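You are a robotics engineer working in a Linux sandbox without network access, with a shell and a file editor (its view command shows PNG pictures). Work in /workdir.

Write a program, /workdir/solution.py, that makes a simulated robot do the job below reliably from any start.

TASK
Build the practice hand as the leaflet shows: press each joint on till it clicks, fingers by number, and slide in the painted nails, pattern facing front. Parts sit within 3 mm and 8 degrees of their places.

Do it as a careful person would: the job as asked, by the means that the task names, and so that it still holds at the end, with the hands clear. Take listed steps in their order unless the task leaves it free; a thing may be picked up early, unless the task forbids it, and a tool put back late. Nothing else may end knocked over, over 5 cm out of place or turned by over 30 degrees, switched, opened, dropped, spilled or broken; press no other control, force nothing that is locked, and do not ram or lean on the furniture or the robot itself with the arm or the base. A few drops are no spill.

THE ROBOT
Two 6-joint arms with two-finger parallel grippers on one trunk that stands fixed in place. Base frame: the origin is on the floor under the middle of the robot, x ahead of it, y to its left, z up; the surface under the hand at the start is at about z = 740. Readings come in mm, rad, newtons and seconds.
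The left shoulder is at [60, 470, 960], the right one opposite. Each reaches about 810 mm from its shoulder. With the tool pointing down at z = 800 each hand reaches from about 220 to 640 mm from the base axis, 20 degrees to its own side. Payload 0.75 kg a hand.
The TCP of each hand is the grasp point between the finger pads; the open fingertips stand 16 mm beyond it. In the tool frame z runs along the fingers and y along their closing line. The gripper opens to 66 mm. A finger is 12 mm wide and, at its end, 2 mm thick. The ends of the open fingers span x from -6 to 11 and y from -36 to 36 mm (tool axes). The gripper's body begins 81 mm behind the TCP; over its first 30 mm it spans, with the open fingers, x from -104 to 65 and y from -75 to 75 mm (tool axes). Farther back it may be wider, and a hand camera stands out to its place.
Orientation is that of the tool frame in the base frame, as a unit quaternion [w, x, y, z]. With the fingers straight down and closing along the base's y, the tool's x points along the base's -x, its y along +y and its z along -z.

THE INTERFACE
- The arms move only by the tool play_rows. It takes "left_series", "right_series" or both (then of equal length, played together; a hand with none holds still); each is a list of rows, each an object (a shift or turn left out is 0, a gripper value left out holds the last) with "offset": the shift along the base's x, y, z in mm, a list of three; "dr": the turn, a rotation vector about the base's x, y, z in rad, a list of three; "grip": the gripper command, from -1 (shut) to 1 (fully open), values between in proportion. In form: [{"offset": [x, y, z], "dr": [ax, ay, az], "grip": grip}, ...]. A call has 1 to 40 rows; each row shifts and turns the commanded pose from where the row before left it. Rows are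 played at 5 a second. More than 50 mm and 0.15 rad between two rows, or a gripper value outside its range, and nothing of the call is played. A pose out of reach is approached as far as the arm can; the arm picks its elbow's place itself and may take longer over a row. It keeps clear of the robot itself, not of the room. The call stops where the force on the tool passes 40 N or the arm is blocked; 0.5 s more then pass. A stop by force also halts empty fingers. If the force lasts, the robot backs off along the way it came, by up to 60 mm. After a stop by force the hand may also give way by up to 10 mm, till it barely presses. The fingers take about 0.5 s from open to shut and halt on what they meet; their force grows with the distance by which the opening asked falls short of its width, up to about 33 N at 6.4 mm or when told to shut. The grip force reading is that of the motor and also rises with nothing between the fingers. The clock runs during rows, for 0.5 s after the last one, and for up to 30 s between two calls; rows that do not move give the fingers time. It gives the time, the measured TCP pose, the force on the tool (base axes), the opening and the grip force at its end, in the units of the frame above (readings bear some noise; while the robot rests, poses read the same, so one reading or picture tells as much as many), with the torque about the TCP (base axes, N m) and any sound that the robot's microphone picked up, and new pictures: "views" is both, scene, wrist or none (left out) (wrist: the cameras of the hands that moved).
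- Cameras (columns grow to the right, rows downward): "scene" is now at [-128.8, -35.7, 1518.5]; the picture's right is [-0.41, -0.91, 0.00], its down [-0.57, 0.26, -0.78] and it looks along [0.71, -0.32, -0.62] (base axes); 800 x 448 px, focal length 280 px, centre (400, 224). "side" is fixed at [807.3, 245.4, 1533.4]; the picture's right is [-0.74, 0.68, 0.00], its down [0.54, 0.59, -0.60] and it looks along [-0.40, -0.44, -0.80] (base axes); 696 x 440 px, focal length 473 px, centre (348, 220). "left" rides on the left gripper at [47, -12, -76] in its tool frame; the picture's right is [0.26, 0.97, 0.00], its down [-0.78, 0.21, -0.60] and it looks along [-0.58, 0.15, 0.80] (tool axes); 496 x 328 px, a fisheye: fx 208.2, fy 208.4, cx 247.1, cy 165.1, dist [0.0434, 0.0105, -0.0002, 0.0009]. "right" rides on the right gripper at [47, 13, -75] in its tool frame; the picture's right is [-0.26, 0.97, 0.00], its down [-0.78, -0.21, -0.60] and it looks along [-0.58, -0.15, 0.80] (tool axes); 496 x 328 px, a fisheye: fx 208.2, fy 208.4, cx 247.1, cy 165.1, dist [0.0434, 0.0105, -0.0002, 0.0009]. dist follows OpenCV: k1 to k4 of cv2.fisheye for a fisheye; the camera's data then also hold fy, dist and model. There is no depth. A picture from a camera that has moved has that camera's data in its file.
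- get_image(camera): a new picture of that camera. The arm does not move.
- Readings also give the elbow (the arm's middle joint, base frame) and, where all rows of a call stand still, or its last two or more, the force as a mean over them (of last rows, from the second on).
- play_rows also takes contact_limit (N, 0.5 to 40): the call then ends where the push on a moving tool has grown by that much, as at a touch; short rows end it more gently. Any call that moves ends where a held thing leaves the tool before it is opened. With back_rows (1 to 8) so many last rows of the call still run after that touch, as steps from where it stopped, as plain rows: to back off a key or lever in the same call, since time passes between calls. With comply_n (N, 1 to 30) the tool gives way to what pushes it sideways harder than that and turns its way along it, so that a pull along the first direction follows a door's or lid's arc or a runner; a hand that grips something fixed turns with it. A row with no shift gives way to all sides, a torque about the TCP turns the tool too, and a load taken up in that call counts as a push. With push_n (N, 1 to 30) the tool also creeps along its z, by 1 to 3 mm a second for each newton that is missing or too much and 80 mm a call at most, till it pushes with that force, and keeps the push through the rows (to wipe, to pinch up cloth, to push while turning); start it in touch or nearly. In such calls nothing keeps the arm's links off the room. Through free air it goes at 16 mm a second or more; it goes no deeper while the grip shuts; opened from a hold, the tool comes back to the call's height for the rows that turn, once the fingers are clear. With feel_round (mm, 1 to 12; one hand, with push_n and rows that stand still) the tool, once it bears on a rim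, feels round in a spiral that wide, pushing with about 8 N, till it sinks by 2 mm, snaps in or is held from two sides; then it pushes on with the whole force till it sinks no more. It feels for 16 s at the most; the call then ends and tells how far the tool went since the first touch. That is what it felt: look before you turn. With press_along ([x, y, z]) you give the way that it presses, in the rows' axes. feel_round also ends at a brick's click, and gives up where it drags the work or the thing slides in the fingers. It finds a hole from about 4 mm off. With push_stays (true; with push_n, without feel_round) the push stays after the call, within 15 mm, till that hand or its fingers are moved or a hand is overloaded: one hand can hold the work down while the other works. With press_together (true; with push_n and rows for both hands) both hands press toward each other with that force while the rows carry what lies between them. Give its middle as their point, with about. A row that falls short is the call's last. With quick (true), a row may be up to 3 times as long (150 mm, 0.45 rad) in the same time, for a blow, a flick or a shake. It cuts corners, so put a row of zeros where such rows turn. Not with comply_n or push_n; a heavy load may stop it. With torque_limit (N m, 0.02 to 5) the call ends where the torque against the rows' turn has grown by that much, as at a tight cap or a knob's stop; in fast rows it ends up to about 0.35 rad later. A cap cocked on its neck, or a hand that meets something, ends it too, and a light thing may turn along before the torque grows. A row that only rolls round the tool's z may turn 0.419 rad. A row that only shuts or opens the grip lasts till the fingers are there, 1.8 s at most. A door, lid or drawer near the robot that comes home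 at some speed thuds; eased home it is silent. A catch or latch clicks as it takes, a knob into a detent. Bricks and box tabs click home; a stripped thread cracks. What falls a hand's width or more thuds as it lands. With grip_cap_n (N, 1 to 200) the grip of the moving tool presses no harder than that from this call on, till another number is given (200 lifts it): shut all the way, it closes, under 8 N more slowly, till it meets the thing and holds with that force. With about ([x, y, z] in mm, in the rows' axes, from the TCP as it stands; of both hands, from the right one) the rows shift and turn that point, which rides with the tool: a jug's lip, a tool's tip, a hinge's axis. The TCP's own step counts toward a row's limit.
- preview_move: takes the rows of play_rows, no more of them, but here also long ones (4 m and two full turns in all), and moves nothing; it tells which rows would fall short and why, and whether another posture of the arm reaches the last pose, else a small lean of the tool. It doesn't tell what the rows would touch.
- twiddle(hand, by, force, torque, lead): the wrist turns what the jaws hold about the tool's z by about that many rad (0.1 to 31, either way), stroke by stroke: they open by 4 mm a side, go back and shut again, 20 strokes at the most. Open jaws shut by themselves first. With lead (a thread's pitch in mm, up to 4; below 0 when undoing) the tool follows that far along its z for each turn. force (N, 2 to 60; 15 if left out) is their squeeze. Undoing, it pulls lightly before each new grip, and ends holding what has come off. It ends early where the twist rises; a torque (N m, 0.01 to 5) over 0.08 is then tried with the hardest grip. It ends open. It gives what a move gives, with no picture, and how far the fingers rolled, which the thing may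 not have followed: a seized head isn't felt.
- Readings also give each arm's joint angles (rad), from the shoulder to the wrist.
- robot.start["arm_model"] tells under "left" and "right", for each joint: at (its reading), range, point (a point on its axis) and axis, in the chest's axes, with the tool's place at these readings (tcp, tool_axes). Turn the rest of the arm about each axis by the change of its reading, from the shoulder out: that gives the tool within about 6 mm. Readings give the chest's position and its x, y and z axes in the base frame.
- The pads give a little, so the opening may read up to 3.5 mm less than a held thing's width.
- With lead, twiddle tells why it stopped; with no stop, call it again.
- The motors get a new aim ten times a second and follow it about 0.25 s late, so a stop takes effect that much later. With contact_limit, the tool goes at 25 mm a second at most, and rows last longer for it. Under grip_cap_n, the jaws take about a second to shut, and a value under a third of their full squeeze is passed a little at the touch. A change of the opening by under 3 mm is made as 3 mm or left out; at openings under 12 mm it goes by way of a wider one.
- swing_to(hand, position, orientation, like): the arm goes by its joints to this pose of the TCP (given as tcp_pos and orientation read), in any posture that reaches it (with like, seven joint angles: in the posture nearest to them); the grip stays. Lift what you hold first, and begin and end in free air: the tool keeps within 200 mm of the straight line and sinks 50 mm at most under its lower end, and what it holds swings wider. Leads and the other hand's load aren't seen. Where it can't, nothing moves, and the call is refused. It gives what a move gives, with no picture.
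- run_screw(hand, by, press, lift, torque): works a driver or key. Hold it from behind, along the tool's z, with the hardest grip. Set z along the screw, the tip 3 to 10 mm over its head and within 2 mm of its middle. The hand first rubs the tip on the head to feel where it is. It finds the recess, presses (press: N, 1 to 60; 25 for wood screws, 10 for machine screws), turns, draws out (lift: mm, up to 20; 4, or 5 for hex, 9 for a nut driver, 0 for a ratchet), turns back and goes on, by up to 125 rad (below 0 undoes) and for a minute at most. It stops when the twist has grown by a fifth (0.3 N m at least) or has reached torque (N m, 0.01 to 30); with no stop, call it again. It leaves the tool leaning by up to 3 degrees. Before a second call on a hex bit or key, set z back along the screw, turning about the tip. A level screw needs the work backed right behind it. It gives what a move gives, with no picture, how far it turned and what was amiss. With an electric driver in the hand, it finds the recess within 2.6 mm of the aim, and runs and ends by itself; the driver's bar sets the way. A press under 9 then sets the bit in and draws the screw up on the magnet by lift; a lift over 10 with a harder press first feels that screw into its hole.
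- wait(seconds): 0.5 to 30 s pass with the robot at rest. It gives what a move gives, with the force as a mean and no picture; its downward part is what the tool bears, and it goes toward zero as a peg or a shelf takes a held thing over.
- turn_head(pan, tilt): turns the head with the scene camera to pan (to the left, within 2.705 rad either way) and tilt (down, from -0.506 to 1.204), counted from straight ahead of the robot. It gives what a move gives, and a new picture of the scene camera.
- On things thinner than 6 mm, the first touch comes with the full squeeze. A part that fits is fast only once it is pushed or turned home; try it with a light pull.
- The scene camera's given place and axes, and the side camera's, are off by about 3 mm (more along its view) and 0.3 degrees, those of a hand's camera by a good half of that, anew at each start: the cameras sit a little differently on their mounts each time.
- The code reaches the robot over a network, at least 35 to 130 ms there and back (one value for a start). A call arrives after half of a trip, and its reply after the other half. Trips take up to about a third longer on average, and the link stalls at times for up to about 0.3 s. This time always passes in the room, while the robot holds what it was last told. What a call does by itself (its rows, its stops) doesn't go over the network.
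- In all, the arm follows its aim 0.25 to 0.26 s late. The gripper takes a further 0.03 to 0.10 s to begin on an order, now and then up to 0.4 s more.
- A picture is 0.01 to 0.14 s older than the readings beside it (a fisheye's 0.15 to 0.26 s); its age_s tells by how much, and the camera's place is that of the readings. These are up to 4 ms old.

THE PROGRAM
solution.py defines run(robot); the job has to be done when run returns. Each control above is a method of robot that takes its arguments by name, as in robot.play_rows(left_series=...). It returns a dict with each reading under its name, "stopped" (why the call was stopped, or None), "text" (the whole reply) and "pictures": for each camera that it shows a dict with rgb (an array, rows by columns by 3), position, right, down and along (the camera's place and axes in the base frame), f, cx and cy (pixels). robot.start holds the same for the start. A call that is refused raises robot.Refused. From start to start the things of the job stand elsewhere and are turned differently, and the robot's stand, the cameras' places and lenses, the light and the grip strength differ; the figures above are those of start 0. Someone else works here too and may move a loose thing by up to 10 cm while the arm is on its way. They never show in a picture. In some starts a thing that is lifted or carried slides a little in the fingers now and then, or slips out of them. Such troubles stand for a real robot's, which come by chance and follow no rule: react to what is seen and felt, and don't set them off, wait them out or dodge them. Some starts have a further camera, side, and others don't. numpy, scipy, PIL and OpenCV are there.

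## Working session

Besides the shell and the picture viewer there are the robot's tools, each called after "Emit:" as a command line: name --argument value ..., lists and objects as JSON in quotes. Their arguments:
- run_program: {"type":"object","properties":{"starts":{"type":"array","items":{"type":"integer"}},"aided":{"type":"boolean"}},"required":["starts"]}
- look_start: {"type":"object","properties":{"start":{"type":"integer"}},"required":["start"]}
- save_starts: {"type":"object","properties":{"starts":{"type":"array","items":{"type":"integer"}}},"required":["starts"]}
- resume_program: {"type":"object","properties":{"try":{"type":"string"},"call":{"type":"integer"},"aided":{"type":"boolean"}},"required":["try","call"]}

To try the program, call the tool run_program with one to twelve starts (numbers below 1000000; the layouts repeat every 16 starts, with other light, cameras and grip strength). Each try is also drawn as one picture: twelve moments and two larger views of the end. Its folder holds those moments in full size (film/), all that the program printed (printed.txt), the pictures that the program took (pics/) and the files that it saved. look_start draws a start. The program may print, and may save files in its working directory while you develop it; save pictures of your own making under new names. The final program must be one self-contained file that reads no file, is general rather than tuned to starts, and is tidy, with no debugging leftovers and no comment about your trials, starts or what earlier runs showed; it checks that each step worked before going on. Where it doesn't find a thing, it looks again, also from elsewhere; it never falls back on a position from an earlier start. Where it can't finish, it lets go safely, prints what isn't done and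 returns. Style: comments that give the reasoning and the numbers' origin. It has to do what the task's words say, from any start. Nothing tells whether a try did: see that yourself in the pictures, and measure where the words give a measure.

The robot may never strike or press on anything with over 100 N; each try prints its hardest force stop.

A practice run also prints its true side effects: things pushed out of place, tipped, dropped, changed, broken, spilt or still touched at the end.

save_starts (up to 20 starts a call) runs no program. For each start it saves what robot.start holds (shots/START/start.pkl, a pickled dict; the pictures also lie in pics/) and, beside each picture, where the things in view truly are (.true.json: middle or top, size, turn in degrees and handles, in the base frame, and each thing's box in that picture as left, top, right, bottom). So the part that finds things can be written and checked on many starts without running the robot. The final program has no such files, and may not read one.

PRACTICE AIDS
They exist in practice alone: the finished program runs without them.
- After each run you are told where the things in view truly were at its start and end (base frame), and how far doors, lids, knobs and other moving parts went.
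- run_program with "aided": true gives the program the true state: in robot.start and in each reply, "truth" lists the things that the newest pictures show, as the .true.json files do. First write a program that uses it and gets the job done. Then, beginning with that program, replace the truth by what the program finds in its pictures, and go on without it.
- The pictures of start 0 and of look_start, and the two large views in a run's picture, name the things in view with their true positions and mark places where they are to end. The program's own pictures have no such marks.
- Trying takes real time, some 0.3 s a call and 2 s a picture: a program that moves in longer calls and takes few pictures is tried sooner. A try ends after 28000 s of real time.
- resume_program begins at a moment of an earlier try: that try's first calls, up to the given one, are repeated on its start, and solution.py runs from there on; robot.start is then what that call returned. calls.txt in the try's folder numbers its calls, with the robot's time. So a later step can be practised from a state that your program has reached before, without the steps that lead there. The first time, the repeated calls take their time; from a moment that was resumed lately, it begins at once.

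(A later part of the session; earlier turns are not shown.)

```bash
cd /workdir; cat src/i_scout.py src/k_job.py
```

```text
# ---------------------------------------------------------------- moving about and searching

PARKED = np.array([0., -0.55, 2.1, 0., 1.4, 0.])    # folded, straight ahead of the shoulder
# Views of the board: a point of it, then azimuth, tilt and roll of the tool. They
# differ in every joint, so that they also calibrate the arms.
TOUR = {'right': ((120, -25, 0, 5, 0), (70, -15, 30, 25, 0), (250, -90, -45, -10, 0), (200, 0, 70, 20, 0),
                  (210, 105, -10, 5, 0), (150, 15, 0, 25, 0), (290, 0, -70, 10, 0), (150, -25, 0, 0, 150),
                  (10, -45, 0, 28, 0)),
        'left': ((-110, -25, 0, 8, 0), (-70, -15, 20, 25, 0), (-150, -25, -55, 10, 0), (-110, -25, 60, 25, 0),
                 (-50, 15, -10, 33, 0), (-130, -60, 0, 5, 140), (0, -15, 20, 38, 0))}
# The same for the table round the board.
OUTSKIRTS = {'right': ((40, -190, 0, -5, 0), (60, -170, 60, 10, 0), (200, -190, -30, -15, 0), (380, -100, -40, -10, 0),
                       (350, -150, 20, -10, 0), (70, 110, 20, 30, 0), (130, 130, -10, 25, 0)),
             'left': ((-40, -190, 0, -5, 0), (-60, -170, 60, 10, 0), (-200, -190, -30, -15, 0), (-300, -60, -30, -5, 0),
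                      (-70, 110, 20, 30, 0), (-170, 120, -10, 25, 0))}
# Nearly level views past the board's ends, which tell how high the things there are.
FLANKS = {'right': ((390, 20, -30, 55, 0),), 'left': ((-390, 20, -30, 55, 0),)}


def aimed(arm, point, distance, azimuth, tilt, roll=0):
    """Poses of the tool in which its camera has a point in the part of the picture that is free of the jaws."""
    sight = unit(np.array([-0.3, -0.12 * SIDE[arm.hand], 0.95]))
    camera = arm.mount[:3, 3] + np.multiply.outer(distance, sight)
    return shift(*point) @ leaning(azimuth, tilt, roll) @ shift(*-camera.T)


class Scout(Bench):
    """Moves the hands through free air and finds the kit with their cameras."""

    def go(self, arm, pose, at_least=0.):
        """Goes to over a pose, as near to it as is safe without a look."""
        held = self.held(arm)
        load = apply(held.pose, held.cloud(4)) if held else np.zeros((0, 3))
        others = arm_cloud(self.other(arm))
        up, across = way_to(arm, pose, self.relief([held], [others]), load, at_least)
        # A relief knows no overhangs, and the other hand may be one.
        hand, tree = np.vstack(hand_points(round(arm.width))), KDTree(others)
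        gaps = [tree.query(apply(tool, hand), distance_upper_bound=14)[0].min() for tool in arm.pose_at(np.array([arm.q] + up))]
        if min(gaps) < min(gaps[0] - 2, 14):
            raise NoWay('the other hand is over the %s one' % arm.hand)
        if held or arm.width > OPEN - 5:
            arm.follow(up + across)
        else:
            arm.follow(up)
            arm.follow(across or [arm.q], opening=OPEN)

    def park(self, arm):
        """If the other hand is over this one, it has to go first; if both are caught, this one backs out."""
        for _ in range(3):
            for some in (arm, self.other(arm)):
                if np.abs(arm.q - PARKED).max() < 0.2:
                    return
                try:
                    self.go(some, some.pose_at(PARKED))
                except NoWay:
                    if some is not arm:
                        arm.glide(arm.tool.pose @ shift(z=-25))
        raise NoWay('the %s hand finds no way out' % arm.hand)

    def travel(self, arm, pose, at_least=0.):
        """The other arm first gets out of the way."""
        self.park(self.other(arm))
        self.go(arm, pose, at_least)

    def watch(self, arm, point):
        """Brings the other hand's camera to where it sees a point at right angles to this one's."""
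        watcher = self.other(arm)
        azimuth, tilt, distance = grid(np.arange(-90, 91, 15), (10, 22, 35, 48, 60, 72), (140, 160, 185, 220, 260, 300))
        tools = aimed(watcher, point, distance, azimuth, tilt)
        sights = unit(point - apply_each(tools, watcher.mount[:3, 3]))
        costs = (np.where(spare(watcher.joints_for(tools)) > 0, distance / 60, np.inf) + 2 * np.abs(sights[:, Z] + 0.1)
                 + 4 * (sights @ unit(point - arm.camera.world()[:3, 3])) ** 2)
        swings = shift(*point) @ turn(Z, rad([-18, -9, 0, 9, 18])) @ shift(*-point)    # as the part is turned into line
        relief = self.relief(clouds=[apply(swing, arm_cloud(arm)) for swing in swings])
        for k in np.argsort(costs)[:np.isfinite(costs).sum()]:
            if relief.gaps(tools[k:k + 1], np.vstack(hand_points(OPEN)), [22])[0, 0] > 14:
                note('watch', describe(tools[k]), distance[k])    # DEV
                return self.go(watcher, tools[k])
        raise Trouble('there is no place to watch from')

    def sight_of(self, arm, point, azimuth, tilt, roll=0, distance=230):
        """Looks at a point from about the given side, counted from the shoulder's; None if the hand can't."""
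        side, ahead = SIDE[arm.hand], np.degrees(np.arctan2(*(point - shoulder(arm.hand))[1::-1]))
        aside, steeper, farther = grid(np.arange(-30, 31, 15), np.arange(-20, 41, 5), (0, -30, 40))
        tools = aimed(arm, point, distance + farther, ahead + side * azimuth + aside, tilt + steeper, side * roll)
        costs = np.abs(aside) / 15 + np.abs(steeper) / 7 + np.abs(farther) / 25
        clear = self.relief().gaps(tools, np.vstack(hand_points(OPEN, True)), [13])[0] > 15
        costs[~clear | (spare(arm.joints_for(tools)) < 0.1)] = np.inf
        for k in np.argsort(costs)[:min(3, np.isfinite(costs).sum())]:
            try:
                self.travel(arm, tools[k])
            except NoWay:
                continue
            return self.sight(self.look(arm, 2), arm.tints)

    def tour(self, stops):
        sights = [self.sight_of(arm, apply(self.board.pose, (x, y, 0)), *angles)
                  for arm in self.arms for x, y, *angles in stops[arm.hand]]
        return [sight for sight in sights if sight]

    def circle(self, point):
        """Sights of the table round a point from four sides."""
        point = np.r_[point[:2], TABLE + 15]
        arms = sorted(self.arms, key=lambda arm: norm(point - shoulder(arm.hand)))
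        second = arms[1] if norm(point - shoulder(arms[1].hand)) < 720 else arms[0]
        sights = [self.sight_of(arm, point, *angles) for arm, angles in (
            (arms[0], (-50, 5)), (arms[0], (0, 25)), (arms[0], (60, 15)), (second, (15, 5)))]
        return [sight for sight in sights if sight]

    def examine(self, nail):
        """Tells which way round a fallen nail lies.

        Its pattern shows through, so only the curve of its ends tells its front; that takes close, slanting looks.
        """
        arm = min(self.arms, key=lambda arm: norm(nail.middle() - shoulder(arm.hand)))
        sights = [self.sight_of(arm, nail.middle(), azimuth, 28, 0, 140) for azimuth in (-70, -20, 30, 80)]
        sights, guess, fits = [sight for sight in sights if sight], nail.pose, []
        for sight in sights:
            sight.bodies = sight.fixtures + self.parts
        for some in [np.eye(4)] + nail.lookalikes():
            fit = fit_guess(sights, nail, guess @ some, leeway(guess @ some, 3, 8, 2))
            if fit.share() > FOUND:
                fits.append((np.minimum(np.square(fit.misses), 1).mean(), nail.pose))
        note('examine', len(sights), *['%.2f' % fit[0] ** .5 for fit in fits])    # DEV
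        nail.pose = min(fits, key=lambda pair: pair[0])[1] if fits else guess
        nail.settle()

    def find_missing(self, sights):
        """Large parts first, as they may hide the others."""
        for sight in sights:
            self.check_loose(sight)
        for names in [('cuff',), ('palm',), ('finger', 'tip')] + [('nail %d' % n,) for n in COLOUR]:
            wanted = [part for part in self.missing if part.name.startswith(names)]
            if wanted and sights:
                method = NailSearch if wanted[0].kind == 'nail' else Search
                for part in method(sights, self.board, self.stand, self.parts, wanted[0].paint).find(wanted):
                    note('found', part.name, part.middle(), 'lying' * int(part.lying()))    # DEV
                    self.missing.remove(part)
                    self.parts.append(part)
                    if part.last_seen is not None and norm(part.middle() - part.last_seen) > 15:
                        part.shunned = []
                    if part.kind == 'nail' and part.lying():
                        self.examine(part)
        self.lay_floor()

    def search(self):
        """Looks for the missing parts where they were last seen, then all over the board, then round it."""
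        sights = []
        for part in list(self.missing):
            if part in self.missing and part.last_seen is not None:
                sights += self.circle(part.last_seen)
                self.find_missing(sights)
        for stops in (TOUR, OUTSKIRTS):
            if self.missing:
                sights += self.tour(stops)
                self.find_missing(sights)
        for part in self.missing:
            part.last_seen = None

    def survey(self):
        """Finds the board with the head's camera, then the kit and the clutter with those of the hands."""
        for arm in self.arms:
            self.park(arm)
        for pan, tilt in ((-0.1, 0.75), (-0.4, 0.65), (0.2, 0.85)):
            picture = self.robot.turn_head(pan=pan, tilt=tilt)['pictures']['scene']
            view = View(picture, Frame(camera_pose(picture)), [self.board, self.stand])
            self.board_found = find_board(view, self.board, self.stand)
            if self.board_found:
                break
        else:
            raise Trouble('the board was not found')
        self.lay_floor()
        sights = self.tour(TOUR)
        if min(len(arm.sightings) for arm in self.arms) < 4:
            raise Trouble("the hands' cameras don't make out the board")
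        for sight in sights:    # the first pictures gain from what later ones showed of the stand
            Fit([sight], [self.board, self.stand], {sight.frame: spread(1.5, 0.5)}, (4, 3, 2))
        for number, slot in zip(nails_in_rack(sights, self.board), RACK_SLOTS):
            nail = next(part for part in self.missing if part.name == 'nail %d' % number)
            nail.pose = self.board.pose @ shift(*slot)
            self.missing.remove(nail)
            self.parts.append(nail)
        self.find_missing(sights)
        if self.missing:
            sights += self.tour(OUTSKIRTS)
            self.find_missing(sights)
        sights.append(self.sight(view, []))
        for stops in (None, FLANKS):    # the hands only go low once they know where they may
            sights += self.tour(stops) if stops else []
            self.clutter = clutter(sights, self.board, self.parts)
            self.lay_floor()


# ---------------------------------------------------------------- the job

class Job(Hands):
    def __init__(self, robot):
        super().__init__(robot)
        # The leaflet's steps in their order. Seats and entries are measured on the parts.
        cuff = Joint('cuff', 0, self.stand, shift(z=18), 42)
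        palm = Joint('palm', 0, self.stand, shift(z=40), 20)
        fingers = {n: Joint('finger', n, palm, shift(*PALM_SEAT[n]), PEG_HEIGHT) for n in COLOUR}
        # The tips go on from the lowest to the highest, so that none is in the jaws' way.
        rising = sorted(COLOUR, key=lambda n: PALM_SEAT[n][Z] + FINGER_LENGTH[n])
        tips = {n: Joint('tip', n, fingers[n], shift(z=FINGER_LENGTH[n]), PEG_HEIGHT) for n in rising}
        # Only the right hand reaches the rack, and the farther pockets are at the end of its reach.
        # So a nail may change hands in a nearer one, and the nearest is filled last.
        nails = [Joint('nail', n, tips[n], POCKET, 10) for n in (1, 2, 4, 3, 5)]
        self.joints = [cuff, palm, *fingers.values(), *tips.values(), *nails]
        self.undone = []
        # Where a nail can stand meanwhile, and at what cost. A pocket has 4 degrees of play, which gain a hand 14 mm of reach.
        self.stations = {Joint('nail', n, tips[n], POCKET @ turn(Z, rad(askew)), 10, False): abs(askew) / 3
                         for n in COLOUR for askew in (0, -4, 4)}
        self.stations.update({Joint('nail', 0, self.board, shift(*slot) @ turn(Z, half), 10, False): 0
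                              for slot in RACK_SLOTS for half in (0, np.pi)})

    def plan(self, part, joint, due=True):
        relief = self.relief([part])
        spots = shift(*np.transpose(SPOTS), TABLE)
        spots = spots[relief.gaps(spots, UP[None], [40])[0] > 0][:6]
        ways = part.rests()[1:] if part.kind == 'nail' else part.rests()[:3 if part.round else 1]
        rests = np.reshape([spot @ turn(Z, yaw) @ way for spot in spots for yaw in rad(AROUND) for way in ways], (-1, 4, 4))
        rests = rests[relief.gaps(rests, part.cloud(8), [15])[0] > -2]
        choices = [(rest, 0) for rest in rests]
        if part.kind == 'nail':    # it is only laid down if it has been lying
            fallen = part.grasp['pinch'][0] if self.holder(part) else part.lying()
            taken = [joint.world()] + [other.world() for other in self.parts if other.kind == 'nail' and other is not part]
            choices = choices * int(fallen) + [(station.world(), toll) for station, toll in self.stations.items() if (
                station.base() and all(norm((station.world() - pose)[:3, 3]) > 12 for pose in taken))]
        return Plan(self.arms, part, joint.world(), choices, relief, due)

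    def joint_for(self, part):
        """Where a part belongs; for a tip that hasn't been felt yet, the last finger."""
        joints = [joint for joint in self.joints if joint.takes(part) and not joint.part]
        return next((joint for joint in joints if joint.number == part.made_for), joints[-1])

    def likeliest(self, joint):
        """The loose part for a joint; the tips' holders are in the order of the fingers."""
        def doubts(part):
            off = norm((apply(self.board.pose, HOLDERS[5:]) - part.middle())[:, :2], axis=1)
            number = part.made_for or (off.argmin() + 1) * (off.min() < 4)
            return (part.refused.count(joint.number), number not in (0, joint.number), number != joint.number,
                    off[joint.number - 1])

        return min(filter(joint.takes, self.loose()), key=doubts, default=None)

    def carry(self, part, joint, due=True):
        """Takes a part to its joint, by way of the table if it needs another grasp; unless it is due, only so far."""
        for _ in range(5):
            plan = self.plan(part, joint, due)
            if not self.holder(part):
                self.pick(part, plan)
            arm = self.holder(part)
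            place = plan.destination(arm, part.grasp)
            if place is None:
                self.let_go(part, arm)
                raise Trouble('the %s was in the jaws the wrong way' % part.name)
            if place is plan.seat:
                if Fitting(self, part, arm, joint).carry_out():
                    return
                return self.carry(part, self.joint_for(part), False)
            if part.kind == 'nail' and place[Z, Z] > 0.7:
                Fitting(self, part, arm, min(self.stations, key=lambda station: norm(station.world() - place))).carry_out()
            else:
                self.put_down(part, arm, place)
            if not due:
                return

    def free(self, part):
        """Moves aside the neighbour that keeps the jaws from a part, if there is one."""
        cost = tightness(self.arms, part, self.relief([part]))
        for other in sorted(self.loose(), key=lambda other: norm(other.middle() - part.middle())):
            if cost > 4 and other is not part and other.kind != 'nail' and norm(other.middle() - part.middle()) < 130:
                eased = tightness(self.arms, part, self.relief([part, other]))
                if eased + tightness(self.arms, other, self.relief([other])) < cost - 2:
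                    note('blocker', other.name, cost, eased)    # DEV
                    return self.carry(other, self.joint_for(other), False)

    def fetch_early(self):
        """Puts in front the parts that the hand would have grown over by the time they are due."""
        for part in self.loose():
            if part.round and norm((part.middle() - self.stand.world()[:3, 3])[:2]) < 170 and not part.fetched:
                earlier = self.joints[:self.joints.index(self.joint_for(part))]
                built = [apply(joint.world(), Part(joint.kind, joint.number).cloud(1.2)) for joint in earlier]
                gone = [other for other in self.loose() if any(joint.takes(other) for joint in earlier)]
                later = tightness(self.arms, part, self.relief([part] + gone, built))
                if later > 2.5 and tightness(self.arms, part, self.relief([part] + gone)) < later - 1:
                    note('early', part.name, later)    # DEV
                    self.free(part)
                    self.carry(part, self.joint_for(part), False)
                    part.fetched = True

    def advance(self, joint):
        """One try at putting on the next part."""
        held = [part for part in self.parts if self.holder(part)]
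        for part in held:
            due = joint.takes(part) and part.made_for in (0, joint.number)
            self.carry(part, joint if due else self.joint_for(part), due)
        if held:
            return
        if any(part.last_seen is not None for part in self.missing) or not any(map(joint.takes, self.loose())):
            self.search()
        if joint.kind in ('cuff', 'finger'):
            self.fetch_early()
        part = self.likeliest(joint)
        if not part:
            raise Trouble('the %s was not found' % joint.name)
        self.free(part)
        self.carry(part, joint)

    def recover(self):
        """After trouble, whatever has left the jaws is missing; a grasp that keeps giving trouble is given up."""
        for arm in self.arms:
            part = self.held(arm)
            arm.grip(0) if part else arm.play(STILL)
            if part:
                part.troubles += 1
                if not grips(arm, part, part.grasp):
                    self.lose(part)
                elif part.troubles > 4:
                    self.let_go(part, arm)

    def attempt(self, step, *arguments):
        """Takes a step; tells if it went without trouble."""
        try:
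            step(*arguments)
            return True
        except (Trouble, self.robot.Refused) as trouble:
            print('Trouble:', trouble)
            note('TROUBLE', str(trouble))    # DEV
            return False

    def build(self):
        """Puts on what isn't on yet. A nail that can't be put in doesn't hold up the others."""
        for joint in self.joints:
            for _ in range(12):
                if joint.part:
                    break
                self.checkpoint(joint)    # DEV
                if not self.attempt(self.advance, joint):
                    self.attempt(self.recover)
            if not joint.part and joint.kind != 'nail':
                raise Trouble('the %s could not be put on' % joint.name)

    def inspect(self):
        """Looks the hand over from the front with both cameras; returns the joints that aren't as they should be."""
        point = apply(self.stand.world(), (-15, 0, 170))
        sights = [self.sight_of(arm, point, -35, 45, 0, 190) for arm in self.arms]
        sights = [sight for sight in sights if sight]
        for sight in sights:
            sight.bodies = sight.fixtures + self.parts
        return [joint for joint in self.joints if not joint.part or not self.confirm(joint, sights)]

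    def work(self):
        self.survey()
        for _ in range(3):
            self.build()
            self.undone = self.inspect()
            if all(joint.part for joint in self.joints):
                break

    def finish(self):
        """Lets go of whatever is still held, and takes the hands out of the way."""
        for arm in self.arms:
            if self.held(arm):
                self.attempt(self.let_go, self.held(arm), arm)
        for arm in self.arms:
            any(self.attempt(self.park, arm) for _ in range(3))
        undone = [joint.name for joint in self.joints if not joint.part or joint in self.undone]
        print('Not done: ' + ', '.join(undone) if undone else 'The hand is built.')


def run(robot):
    job = Job(robot)
    job.attempt(job.work)
    job.finish()
```

```bash
cd /workdir; cat src/j_hands.py; cat dev/rig.py; cd dev; (timeout 500 python t30.py 4 > /tmp/d4.txt 2>&1 &) ; timeout 500 python t30.py 0 > /tmp/d0.txt 2>&1; sleep 5; tail -n 30 /tmp/d4.txt /tmp/d0.txt | cut -c1-400
```

```text
# ---------------------------------------------------------------- taking and putting down

LOOKING_HEIGHT = 35.
# Places on the bare table between the robot and the board where a part may be put down, best first.
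SPOTS = [(x, y) for y in (-60, -160, 40, -260, 140, -360) for x in (390, 345)]


class Joint:
    """A part's place in the hand: its seat on an earlier part, and how high over it it starts to slide on."""

    def __init__(self, kind, number, onto, seat, entry, final=True):
        self.kind, self.number, self.onto, self.seat, self.entry = kind, number, onto, seat, entry
        self.final = final    # rather than a place to stand a nail in meanwhile
        self.name = kind + (' %d' % number if number else '')
        self.snaps = kind not in ('cuff', 'nail')
        self.part = None    # once it is on
        self.misses = 0     # how often a part hasn't gone on though it looked in line

    def base(self):
        return self.onto.part if isinstance(self.onto, Joint) else self.onto

    def world(self):
        return (self.base() or self.onto).world() @ self.seat

    def takes(self, part):
        return part.kind == self.kind and part.number in (0, self.number)


class Hands(Scout):
    """What the hands do with one part."""

    def holder(self, part):
        return next((arm for arm in self.arms if part.parent is arm.tool), None)

    def look_for(self, part, arm, earlier=()):
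        """Makes sure that nothing near the hand has been moved; fits the part, if one is given, to the picture."""
        view, count = self.look(arm), len(self.parts)
        sight = self.sight(view, arm.tints)
        self.check_loose(sight)
        if part in self.parts and not self.locate_resting(view, part, earlier):
            self.lose(part)
        if len(self.parts) < count:
            raise Trouble('the %s is not where it was' % self.missing[-1].name)
        return sight

    def pick(self, part, plan):
        sights = []
        for _ in range(4):
            cost, arm, grasp = plan.first_grasp()
            if not np.isfinite(cost):
                raise Trouble('no grasp reaches the %s' % part.name)
            planned = part.world() @ grasp['pose'][0]
            note(part.name, part.middle(), arm.hand, cost, describe(planned), grasp['pose'][0][:3, 3], 'makeshift' * int(grasp['makeshift'][0] > 0))    # DEV
            part.shunned.append(grasp['pose'][0])    # should it fail, the next try is another
            self.travel(arm, planned, LOOKING_HEIGHT)
            if arm.at((0, 0, 0))[Z] > planned[Z, 3] + LOOKING_HEIGHT + 25:
                self.look_for(None, arm)
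                arm.glide(shift(z=LOOKING_HEIGHT + 10) @ planned, opening=grasp['opening'][0])
            sights.append(self.look_for(part, arm, sights))
            goal = part.world() @ grasp['pose'][0]
            before, now = (holding_cost(arm, pose[None] @ inv(grasp['pose']), grasp, plan.relief)[0, 0] for pose in (planned, goal))
            if now < before + 2.5 and norm(step_between(planned, goal)[3:]) < 0.5:
                break
            note('replan', before, now, step_between(planned, goal))    # DEV
            part.shunned.pop()
        else:
            raise Trouble('the %s looks different from every side' % part.name)
        short = 3.5 * UP * grasp['pinch']    # the ground is found by touch
        if now < 1:
            arm.glide(shift(z=14) @ goal, opening=grasp['opening'][0])
            arm.lower((0, 0, 0), goal[:3, 3] + short, 1.5, (0.45, 0.6, 1))
        else:    # little room: the jaws come down in small steps
            arm.glide(shift(z=LOOKING_HEIGHT - 5) @ goal, opening=grasp['opening'][0])
            self.look_for(part, arm, sights)
            goal = part.world() @ grasp['pose'][0]
            arm.lower((0, 0, 0), goal[:3, 3] + short, 1.5)
        if grasp['pinch']:
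            arm.touch_down((PAD_MIDDLE, 0, 16))
        arm.grip(0, 5 if grasp['pinch'] else FULL_SQUEEZE)    # squeezed hard by its edges, a nail springs out
        note('gripped', arm.width, step_between(goal, arm.tool.pose), arm.force)    # DEV
        if not grips(arm, part, grasp):
            arm.grip(grasp['opening'][0])
            if part.kind != 'nail' or part.lying():
                self.lose(part)
            raise Trouble('the jaws missed the %s' % part.name)
        part.attach(arm.tool)
        part.grasp, part.troubles = grasp, 0
        # The jaws bring the part to their middle and set it square to their pads.
        off = untwist(part.pose @ grasp['pose'][0]) * [1, 0, 1, 0, 1, 0]
        part.pose = part.home = twist(off) @ inv(grasp['pose'][0])
        arm.glide(shift(z=22) @ arm.tool.pose)
        self.locate_load([self.look(arm)], part, True)
        note('in hand', untwist(part.pose @ part.grasp['pose'][0]))    # DEV
        part.revise_grasp()

    def put_down(self, part, arm, place):
        self.travel(arm, place @ inv(part.pose), 20)
        self.locate_load([self.look(arm)], part)
        goal = place @ inv(part.pose)
        arm.glide(shift(z=12) @ goal)
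        arm.lower((0, 0, 0), goal[:3, 3] - UP, 5, (0.6, 1))
        note('put', step_between(place, part.world()), arm.force, 'at', apply(place, (0, 0, part.trunk / 2)), describe(goal), 'lying' * int(abs(place[2, 2]) < .7))    # DEV
        self.release(part, arm, place)

    def let_go(self, part, arm):
        """Lays a part on the bare table as it comes, the jaws pointing down; it has to be found anew."""
        tools = shift(*np.transpose(SPOTS), TABLE) @ leaning(0, 0)
        tools = tools[(self.relief([part]).gaps(tools, -UP[None], [50])[0] > 0) & (spare(arm.joints_for(tools)) > 0)]
        if not len(tools):
            raise Trouble('there is no place for the %s' % part.name)
        reach = max(16, apply(part.pose, part.cloud(4))[:, Z].max())
        self.put_down(part, arm, shift(z=reach + 3) @ tools[0] @ part.pose)
        self.lose(part)

    def release(self, part, arm, pose, onto=None):
        part.parent, part.pose, part.home, part.shunned = onto, pose, pose if onto else None, []
        arm.grip(arm.width + JAW_ROOM + 3)
        arm.glide(shift(z=25) @ arm.tool.pose)

    def confirm(self, joint, views):
        """Whether a part is still on its joint. A nail that has left it or ridden up has to be put in anew."""
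        part = joint.part
        if part.kind != 'nail':
            return self.locate(views, part, lambda pose: PLAY)
        seen = self.locate(views, part, lambda pose: spread((0.7, 0.7, 4), (3, 3, 2)))
        off = untwist(inv(joint.seat) @ part.pose)
        note('confirm', part.name, seen, off)    # DEV
        if not seen or norm(off[:3]) > 2.6 or norm(off[3:]) > rad(7):
            joint.part = part.home = None
            part.attach(None) if seen else self.lose(part)
        return joint.part is not None


# ---------------------------------------------------------------- fitting a part

PUSHES = (6, 12, 18, 24, 29, 33, 37, 41, 48)    # N; the robot itself stops where its reading passes 40 N
# The tips look alike, but each has its catch at the height of its own finger: a shorter finger holds
# it up early, and on a longer one it never clicks. On its own, a push of 4 N stops it this high over its seat.
TIP_CATCH = 6.
# 24 N bring a part at least so far down its peg if it is in line; more would cock one that is not.
IN_LINE = {'finger': 3., 'tip': 5.3}
PLAY = spread(0.3, (1, 1, 3.5))    # of a part on its peg
# What is tried after each miss, by the x, y (mm) and turn (degrees) that are hardest to see. A peg
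# draws a part in from 2 mm and 5 degrees off.
ROUND_TRIES = ((0, 0, 0), (0, 0, 0), (0, 0, 7), (0, 0, -7), (0, 0, 0), (0, 0, 14), (0, 0, -14))
FLAT_TRIES = ((0, 0, 0), (0, 0, 0), (1.3, 0, 0), (-1.3, 0, 0), (0, 1.2, 0), (0, -1.2, 0))


class Fitting:
    """Puts the part that an arm holds onto its joint, while the other hand watches."""

    def __init__(self, hands, part, arm, joint):
        self.hands, self.part, self.arm, self.joint = hands, part, arm, joint
        # The height over the seat down to which nothing can touch.
        self.free = joint.entry
        if part.kind == 'tip':
            self.free = max(self.free, max(FINGER_LENGTH.values()) - FINGER_LENGTH[joint.number] + TIP_CATCH + 2)

    def clicked(self):
        return any(arm.clicked for arm in self.hands.arms)

    def foot(self):
        """The part's foot in the axes of the tool."""
        return self.part.pose[:3, 3]

    def place(self):
        """The part's foot in the axes of its seat."""
        return apply(inv(self.joint.world()), self.arm.at(self.foot()))

    def over(self, height):
        """The part's pose so high over its seat; a nail keeps in front of its bed till it has passed the tip's crown."""
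        tries = ROUND_TRIES if self.part.round else FLAT_TRIES
        x, y, spin = tries[self.joint.misses % len(tries)]
        y -= 1.5 * (self.part.kind == 'nail' and height > self.joint.entry + 4)
        return self.joint.world() @ shift(x, y, height) @ turn(Z, rad(spin))

    def miss(self, height):
        return step_between(self.part.world(), self.over(height))

    def pads(self):
        """The point of the part's axis that lies between the pads, in the axes of the tool."""
        return apply(self.part.pose, (0, 0, apply(inv(self.part.pose), (PAD_MIDDLE, 0, 8))[Z]))

    def look(self, doubt=False):
        """Fits the held part and all that is built to the pictures of both hands."""
        hands, part, arm, watcher = self.hands, self.part, self.arm, self.hands.other(self.arm)
        views = [hands.look(watcher, 2), hands.view(arm)]
        free = {arm.tool: spread(1, 0.3), watcher.tool: spread(0.7, 0.25), hands.stand: hands.stand_may_slide(0.5),
                **dict.fromkeys(hands.assembly()[1:], PLAY)}
        before = arm.tool.pose    # DEV
        Fit(views, hands.landmarks(), free, (6, 4, 3))
        if not hands.locate_load(views, part, doubt):
            raise Trouble('the %s is not in the jaws as it was' % part.name)
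        fit = Fit(views, hands.landmarks() + [part], {**free, part: part.in_jaws(part.pose)}, (3, 2))
        arm.believe()
        part.revise_grasp()
        hands.seen(arm, views, fit, before)    # DEV

    def hover(self, doubt):
        """Holds the part upright and turned the right way, well clear of the joint."""
        height = self.free + 16
        for attempt in range(4):
            if attempt or not doubt:
                self.arm.glide(self.over(height) @ inv(self.part.pose))
            self.look(doubt and not attempt)
            miss = self.miss(height)
            note('miss', miss)    # DEV
            if norm(miss[:2]) > 15 or norm(miss[3:]) > rad(25):
                raise Trouble('the %s lies askew in the jaws' % self.part.name)
            if norm(miss[:3]) < 6 and norm(miss[3:]) < rad(2 + attempt / 2):
                break

    def sink(self, height, step):
        """Lets the part down the joint's axis, mending its sideways miss; tells if it got so low.

        It gives up once the aim has gained 9 mm on the tool, which is a push of 4 to 5 N.
        """
        owed = 0
        while self.place()[Z] > height + 1 and owed < 9 and not self.clicked():
            was = self.place()[Z]
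            if not owed and was > self.joint.entry:
                self.arm.brace()
            down = np.clip(was - height, 2, step)
            self.arm.nudge(self.over(was - down)[:3, 3] - self.arm.at(self.foot()), self.foot())
            owed = max(0, owed + down - (was - self.place()[Z]))
            note('to', was - down, self.place(), self.arm.force, 'owed', owed)    # DEV
        return owed < 9

    def engage(self):
        """Brings the part down till it has begun to slide on; tells if it did, rather than being another finger's tip."""
        part, arm, entry = self.part, self.arm, self.joint.entry
        self.hands.travel(arm, self.over(self.free + 16) @ inv(part.pose))
        self.hands.look(arm, 2)
        arm.glide(self.over(self.free + 16) @ inv(part.pose))
        self.hands.watch(arm, self.over(entry + 6)[:3, 3])
        for attempt in range(5):
            self.hover(not attempt)
            arm.lower(self.foot(), self.over(self.free + 5.5)[:3, 3], 1.2)
            arm.brace()
            if self.sink(entry + 5.5, 3):
                self.look()
                miss = self.miss(entry + 5.5)
                note('check', miss)    # DEV
                if norm(miss[:2]) > 3.5 or norm(miss[3:]) > rad(4.5):
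                    continue
                # The chamfers draw it in from 2 mm off; the rest is mended on the way.
                if self.sink(entry + 1.5, 2) and self.sink(entry - 2.5, 2):
                    return True
            if self.clicked():
                return True
            self.look()
            aside, height = norm(self.place()[:2]), self.place()[Z]
            note('held up', self.place(), self.miss(height))    # DEV
            if height < entry - 1.5:
                return True
            arm.ease(self.pads())
            # A tip that is out of line gets a millimetre past the peg's top; one that stays higher is at its catch.
            if part.kind == 'tip' and (height > entry + 1.5 or attempt and height > entry - 0.3 and aside < 1.5):
                length = FINGER_LENGTH[self.joint.number] + height - TIP_CATCH
                part.made_for = min(FINGER_LENGTH, key=lambda n: abs(FINGER_LENGTH[n] - length))
                if part.made_for != self.joint.number:
                    break
            self.joint.misses += 1
        arm.glide(shift(z=15) @ arm.tool.pose)
        if part.kind != 'tip':
            raise Trouble('the %s does not line up' % part.name)
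        return False

    def push(self, forces):
        """Pushes harder and harder till the part clicks or, if it has no catch, is down; then once more to seat it."""
        arm, snaps = self.arm, self.joint.snaps
        # The push has to point into the stand's foot, or the stand tips over its rim.
        middle = self.hands.stand.world()[:3, 3]
        outward = (arm.at(self.pads()) - middle) * [1, 1, 0]
        way = unit(middle + outward * min(1, 28 / (norm(outward) + 1e-9)) - arm.at(self.pads())) if snaps else -UP
        start = arm.at(self.foot())
        try:
            for force in forces:
                strayed = (arm.at(self.foot()) - start) * [1, 1, 0]
                jammed = force > 24 and self.place()[Z] > IN_LINE.get(self.part.kind, np.inf)
                if self.clicked() or jammed or not snaps and self.place()[Z] < 2 or norm(strayed) > 8:
                    break
                arm.bear(self.pads(), force * way - snaps * strayed)    # 1 N a mm against tipping and sliding
                note('bear', force, self.place(), arm.force, self.miss(0)[3:] * 57.3)    # DEV
            for _ in range(3):
                was = self.place()[Z]
                if was > 1 or not snaps:
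                    arm.bear(self.pads(), (14 if snaps else 3) * way)
                    note('seat', self.place(), arm.force)    # DEV
                if was - self.place()[Z] < 1 or self.place()[Z] < -4:
                    break
            arm.ease(self.pads())
        except Stopped:
            pass    # at its force limit the robot backs off by itself

    def press(self):
        """Slides the part the rest of the way and presses it home; tells if it is on."""
        snaps, nail = self.joint.snaps, self.part.kind == 'nail'
        for attempt in range(2 if snaps else 4):
            if attempt:    # once more, set straight
                self.look()
                note('again', self.miss(0))    # DEV
                self.arm.glide(self.over(max(self.place()[Z], 1) + 1) @ inv(self.part.pose))
                self.arm.brace()
            self.sink(0, 4 if nail else 7)
            # One swift push gets a little further before the robot stops it.
            self.push(((12, 24, 52) if attempt else PUSHES) if snaps else (3, 5, 7) if nail else (3, 6, 9))
            if self.place()[Z] < -4 and not snaps:
                raise Trouble('the %s has gone past its seat' % self.part.name)
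            if self.clicked() if snaps else self.place()[Z] < 2.5:
                return True
        self.joint.misses += 1
        return False

    def carry_out(self):
        """Tells if the part is on, rather than being another finger's tip."""
        part, joint = self.part, self.joint
        for arm in self.hands.arms:
            arm.clicked = False
        part.grasp['pressing'] += 2    # should this fail time and again, another grasp comes out cheaper
        if not self.engage():
            part.refused.append(joint.number)
            joint.misses = 0
            note('REFUSED', part.made_for)    # DEV
            return False
        if not self.press():
            raise Trouble('the %s did not go home' % part.name)
        note('on', joint.name, untwist(inv(joint.world()) @ part.world()), 'click' * self.clicked(), 'meanwhile' * (not joint.final))    # DEV
        if joint.final:
            joint.part = part
            self.hands.release(part, self.arm, joint.seat, joint.base())
        else:
            self.hands.release(part, self.arm, joint.world())
        view = self.hands.look(self.hands.other(self.arm), 3)
        if joint.final and part.kind == 'nail':    # it has no catch, and the jaws may have lifted it
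            if not self.hands.confirm(joint, [view, self.hands.look(self.arm)]):
                raise Trouble('the %s has not stayed in' % part.name)
        return True
from dbg import *
import sol,traceback
KIND={'cuff':'cuff','palm':'palm','fingertip':'tip','finger':'finger','thumb':'finger','nail':'nail'}
def fmt(t):
    if isinstance(t,str): return t
    return str(np.round(np.array(t,float)*([1,1,1,57.3,57.3,57.3] if np.size(t)==6 else 1),1))
def log(*things):
    with open('notes.txt','a') as f: f.write('[%d] '%R[0].n+' '.join(fmt(t) for t in things if not (isinstance(t,str) and not t))+'\n')
R=[None];sol.note=log
class Quiet(Spy):
    def __getattr__(s,k):
        if k.startswith('__'): raise AttributeError(k)
        def f(**kw):
            r=getattr(s._r,k)(**kw);s.n+=1
            ex=[l[:170] for l in r['text'].split('\n') if l and not l.startswith(('left_','right_','time_s','chest','head','left joints','right joints','truth','stops so far','pictures','taken'))]
            if ex or r.get('stopped'): log('TEXT',str(ex),str(r.get('stopped'))[:40])
            if r.get('truth'): s.truth=r['truth']
            with open('calls.pkl','ab') as g: pickle.dump((s.n,k,kw,{a:b for a,b in r.items() if a not in('pictures','text')}),g)
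            return r
        return f
def bname(s,b): return getattr(b,'name','board' if b is s.board else 'stand' if b is s.stand else 'jaw%d'%(1 if b.solids[0].middle[1]>0 else -1))
class Rig(Job):
    def view(s,arm):
        v=super().view(arm);v.file='pics/%03d_%s.png'%(s.robot.n,arm.hand);return v
    def trace(s,tag,V,fitted):
        with open('trace.pkl','ab') as f:
            pickle.dump((s.robot.n,tag,[(getattr(v,'file',None),v.frame.world(),[(bname(s,b),b.world(),b in fitted) for b in v.bodies]) for v in V]),f)
    def seen(s,arm,view,fit,before):
        V=view if isinstance(view,list) else [view];s.trace('look',V,fit.bodies)
        log('   look',arm.hand[0],' '.join('%s %d/%d'%(bname(s,b).replace(' ','')[:7],h,t) for b,h,t in zip(fit.bodies,fit.hits,fit.tried) if t>5),step_between(before,arm.tool.pose),'stand',untwist(s.stand.pose)[[0,1,5]]*[1,1,57.3])
    def located(s,views,part,fits,fit,before):
        s.trace('locate',views,[part])
        log('   locate',part.name,'%d/%d'%(fit.hits.sum(),fit.tried.sum()),'' if fit.share()>=FOUND else 'FAILED',untwist(inv(before)@part.pose),str([int(f[0]) for f in fits]) if fits[1:] else '')
    def checkpoint(s,joint):
        r=s.robot;s.call=r.n;log('=====',joint.name,'t=%d'%s.arms[0].reply['time_s'])
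        bodies=s.parts+s.missing;G=[p.grasps for p in bodies];f=s.floor
        for a in s.arms+[s]: a.robot=None
        for p in bodies: p.grasps=None;p.clouds={}
        s.floor=None;s.board.clouds={};s.stand.clouds={}
        pickle.dump(s,open('s%04d.pkl'%r.n,'wb'));s.floor=f
        for a in s.arms+[s]: a.robot=r
        for p,g in zip(bodies,G): p.grasps=g
def told(s,spot,J): log('   spot',spot,', '.join('%s %d %.2f'%(p.name,m,sh) for m,sh,M,p in J[:3]))
Search.told=told
def load_state(path):
    s=pickle.load(open('/workdir/runs/'+path,'rb'))
    for p in s.parts+s.missing:
        q=Part(p.kind,p.number);p.grasps,p.shapes,p.solids,p.length=q.grasps,q.shapes,q.solids,q.length
        for k,v in vars(q).items(): vars(p).setdefault(k,v)
        if vars(p).pop('fixed',False): p.home=p.pose
    if isinstance(s.stations,list):
        s.stations={Joint('nail',j.number,j.onto,j.seat@turn(Z,rad(a)),10,False):abs(a)/3 for j in s.stations for a in ((0,-4,4) if j.number else (0,))}
    for f in [j for a in s.arms for j in zip(a.jaws,(1,-1))]: f[0].shapes=f[0].solids=jaw_shapes(f[1]);f[0].clouds={}
    vars(s).setdefault('undone',[])
    for p in s.parts+s.missing:
        if p.grasp is not None and 'pinch' not in p.grasp.dtype.names:
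            g=np.zeros(1,GRASP)
            for k in p.grasp.dtype.names: g[k]=p.grasp[k]
            p.grasp=g
    for a in s.arms:
        vars(a).setdefault('squeeze',200)
        if 'casts' in vars(a): a.tints=a.casts
    for a in s.arms:
        for f in [a.tool,a.camera]+a.jaws+[s.board,s.stand]: vars(f).setdefault('home',None)
    s.lay_floor();return s
def resume(robot,path):
    robot=R[0]=Quiet(robot);s=load_state(path);robot.n=s.call
    for a in s.arms+[s]: a.robot=robot
    for a in s.arms: a.take(robot.start)
    return s
def go(robot,path=None,until=None,most=4):
    t=time.time()
    if path: job=resume(robot,path)
    else: R[0]=Quiet(robot);job=Rig(R[0])
    class Done(Exception): pass
    cp=Rig.checkpoint;count={}
    def checkpoint(s,j):
        cp(s,j);count[j.name]=count.get(j.name,0)+1
        if j.name==until or count[j.name]>most: raise Done
    Rig.checkpoint=checkpoint
    try:
        if path: job.survey=lambda:None;Rig.survey=lambda s:None;del job.survey
        job.attempt(job.work);job.finish()
    except Done: print('stopped early')
    except Exception: print(traceback.format_exc()[-900:])
    print('calls',R[0].n,'real %d s'%(time.time()-t),'cpu %d'%time.process_time())
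def dropping(numbers):
    "opens the jaws part way along the first carry of these nails"
    todo=dict(numbers)
    def go_(s,arm,pose,at_least=0.):
        p=s.held(arm)
        if p and p.kind=='nail' and p.number in todo:
            u=todo.pop(p.number);up,across=way_to(arm,pose,s.relief([p],[arm_cloud(s.other(arm))]),apply(p.pose,p.cloud(4)),at_least)
            Q=np.array([arm.q]+up+across);run=np.r_[0,np.cumsum(norm(np.diff(Q,axis=0),axis=1))];k=np.searchsorted(run,u*run[-1])
            arm.follow(list(Q[1:k])+[np.array([np.interp(u*run[-1],run,c) for c in Q.T])]);arm.grip(30);log('DROPPED',p.name,p.middle());raise Stopped('dropped on purpose')
        return Job.go(s,arm,pose,at_least)
    Rig.go=go_
==> /tmp/d4.txt <==
== start 4 17
   | tip@510,-371 5.3 r az149 t15H | tip@390,-60 2.8 r az90 t45 | tip@390,-60 0.3 r az0 t45 > az89 t45 6s
   | tip@573,-209 6.5 r az-40 t10H* | tip@345,-60 4.5 r az90 t53 | tip@345,-160 1.8 r az134 t52 > az89 t52 6s
   | tip@677,-247 7.3 r az13 t30* | tip@390,-60 3.1 r az90 t45 | tip@390,-60 0.6 r az0 t45 > az90 t45 6s
   | nail 1@605,-238 7.3 r az90 t52 > station3 az90 t52 | nail 1@538,-35 1.2 l az-90 t68 > az-90 t68 1s
   | nail 2@605,-318 5.8 r az90 t30 > station0 az90 t30 | nail 2@605,-238 2.4 r az90 t52 > az90 t52 1s
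   | nail 4@605,-158 1.4 r az90 t45 > az89 t45 0s
   | nail 3@605,-198 1.4 r az90 t52 > az90 t52 0s
   | nail 5@605,-278 0.8 r az90 t37 > az90 t37 0s
The hand is built.
   calls 608 rows 4427 spare 0.01 43s

==> /tmp/d0.txt <==
== start 0 17
   | finger 1@467,-430 5.7 r az-134 t1 | finger 1@345,-60 3.2 r az90 t53 | finger 1@345,40 0.7 l az-135 t52 > az-75 t52 7s
   | tip@524,-183 6.3 r az70 t30H* | tip@390,-160 5.1 r az-45 t53 | tip@345,40 2.6 l az-135 t52 > az-75 t52 6s
   | tip@525,-238 6.6 r az33 t0* | tip@390,-60 3.1 r az90 t45 | tip@390,-60 0.6 r az0 t45 > az89 t45 6s
   | tip@662,-341 6.3 r az18 t19 | tip@390,-160 2.8 r az120 t45 | tip@390,-60 0.3 r az0 t45 > az90 t45 6s
   | nail 1@605,-288 10.6 r az90 t37 > station2 az90 t37 | nail 1@538,-59 2.0 l az-90 t75 > az-90 t75 1s
   | nail 2@605,-368 6.2 r az90 t15 > station0 az90 t15 | nail 2@605,-288 3.2 r az90 t37 > az89 t37 1s
   | nail 4@605,-208 0.5 r az90 t45 > az89 t45 0s
   | nail 3@605,-248 0.6 r az90 t45 > az90 t45 0s
   | nail 5@605,-328 0.3 r az90 t30 > az90 t30 0s
The hand is built.
   calls 610 rows 4498 spare 0.01 42s
```

Emit:
run_program --starts '[32,37]' --aided true

```text
start 32: the program ran to its end; ended at 2617 s after 1281 calls; force stops 0; side effects: none; picture: runs/052_start32/film.png
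truly, at the start (base frame, mm): wrist cuff middle [501.0, 26.0, 759.0], turned 29.0 degrees; painted nail middle [605.0, -288.0, 769.0], turned -90.0 degrees; painted nail middle [605.0, -368.0, 769.0], turned -90.0 degrees; painted nail middle [605.0, -208.0, 769.0], turned -90.0 degrees; painted nail middle [605.0, -328.0, 769.0], turned -90.0 degrees; practice palm middle [588.0, 88.0, 795.0], turned -90.0 degrees; practice thumb middle [471.0, -427.0, 748.0], turned 135.0 degrees; practice fingertip middle [525.0, -183.0, 757.0], turned 160.0 degrees; practice finger middle [475.0, -208.0, 774.0], turned -90.0 degrees; practice fingertip middle [525.0, -239.0, 757.0], turned -41.0 degrees; practice finger middle [475.0, -368.0, 779.0], turned -90.0 degrees; practice fingertip middle [538.0, -288.0, 766.0], turned -90.0 degrees; practice finger middle [475.0, -248.0, 776.0], turned -90.0 degrees; practice fingertip middle [548.0, -344.0, 757.0], turned -176.0 degrees; practice finger middle [475.0, -288.0, 770.0], turned -90.0 degrees; practice fingertip middle [663.0, -341.0, 750.0], turned 109.0 degrees
truly, at the end (base frame, mm): wrist cuff middle [542.0, -98.0, 777.0], turned -92.0 degrees; painted nail middle [539.0, -25.0, 902.0], turned -91.0 degrees; painted nail middle [538.0, -60.0, 951.0], turned -92.0 degrees; painted nail middle [538.0, -86.0, 960.0], turned -92.0 degrees; painted nail middle [538.0, -111.0, 955.0], turned -92.0 degrees; painted nail middle [538.0, -136.0, 942.0], turned -90.0 degrees; practice palm middle [542.0, -82.0, 835.0], turned -91.0 degrees; practice thumb middle [543.0, -25.0, 859.0], turned -89.0 degrees; practice fingertip middle [543.0, -25.0, 887.0], turned -94.0 degrees; practice finger middle [542.0, -60.0, 900.0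], turned -91.0 degrees; practice fingertip middle [542.0, -60.0, 936.0], turned -92.0 degrees; practice finger middle [542.0, -85.0, 904.0], turned -92.0 degrees; practice fingertip middle [542.0, -86.0, 945.0], turned -91.0 degrees; practice finger middle [542.0, -111.0, 902.0], turned -89.0 degrees; practice fingertip middle [542.0, -111.0, 940.0], turned -91.0 degrees; practice finger middle [542.0, -136.0, 895.0], turned -91.0 degrees
Trouble: the left hand was stopped: out of reach
Trouble: the tip is not where it was
Trouble: the right hand was stopped: stopped in row 20 (right hand): the held thing left the tool; the commanded pose is now the measured one
Trouble: the tip is not where it was
The hand is built.
calls 1281 real 3245 s cpu 162

start 37: the program ran to its end; ended at 2469 s after 1274 calls; force stops 0; side effects: none; picture: runs/052_start37/film.png
truly, at the start (base frame, mm): wrist cuff middle [477.0, 77.0, 759.0], turned 119.0 degrees; painted nail middle [605.0, -238.0, 769.0], turned -90.0 degrees; painted nail middle [605.0, -318.0, 769.0], turned -90.0 degrees; painted nail middle [605.0, -198.0, 769.0], turned -90.0 degrees; painted nail middle [605.0, -158.0, 769.0], turned -90.0 degrees; painted nail middle [605.0, -278.0, 769.0], turned -90.0 degrees; practice palm middle [588.0, 138.0, 795.0], turned -90.0 degrees; practice thumb middle [409.0, -309.0, 748.0], turned 82.0 degrees; practice fingertip middle [633.0, -223.0, 757.0], turned -10.0 degrees; practice finger middle [475.0, -158.0, 774.0], turned -90.0 degrees; practice fingertip middle [572.0, -202.0, 757.0], turned -49.0 degrees; practice finger middle [475.0, -318.0, 779.0], turned -90.0 degrees; practice fingertip middle [538.0, -238.0, 766.0], turned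 -90.0 degrees; practice finger middle [475.0, -198.0, 776.0], turned -90.0 degrees; practice fingertip middle [513.0, -378.0, 749.0], turned -39.0 degrees; practice finger middle [475.0, -238.0, 770.0], turned -90.0 degrees
truly, at the end (base frame, mm): wrist cuff middle [546.0, -49.0, 777.0], turned -90.0 degrees; painted nail middle [544.0, 25.0, 902.0], turned -89.0 degrees; painted nail middle [543.0, -10.0, 951.0], turned -91.0 degrees; painted nail middle [544.0, -35.0, 960.0], turned -93.0 degrees; painted nail middle [543.0, -61.0, 955.0], turned -93.0 degrees; painted nail middle [542.0, -87.0, 942.0], turned -92.0 degrees; practice palm middle [547.0, -33.0, 835.0], turned -91.0 degrees; practice thumb middle [548.0, 25.0, 859.0], turned -89.0 degrees; practice fingertip middle [548.0, 25.0, 887.0], turned -89.0 degrees; practice finger middle [547.0, -10.0, 900.0], turned -89.0 degrees; practice fingertip middle [547.0, -10.0, 936.0], turned -93.0 degrees; practice finger middle [547.0, -36.0, 904.0], turned -93.0 degrees; practice fingertip middle [547.0, -36.0, 945.0], turned -93.0 degrees; practice finger middle [547.0, -61.0, 902.0], turned -91.0 degrees; practice fingertip middle [547.0, -61.0, 940.0], turned -93.0 degrees; practice finger middle [546.0, -86.0, 895.0], turned -91.0 degrees
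The hand is built.
calls 1274 real 3232 s cpu 136
```

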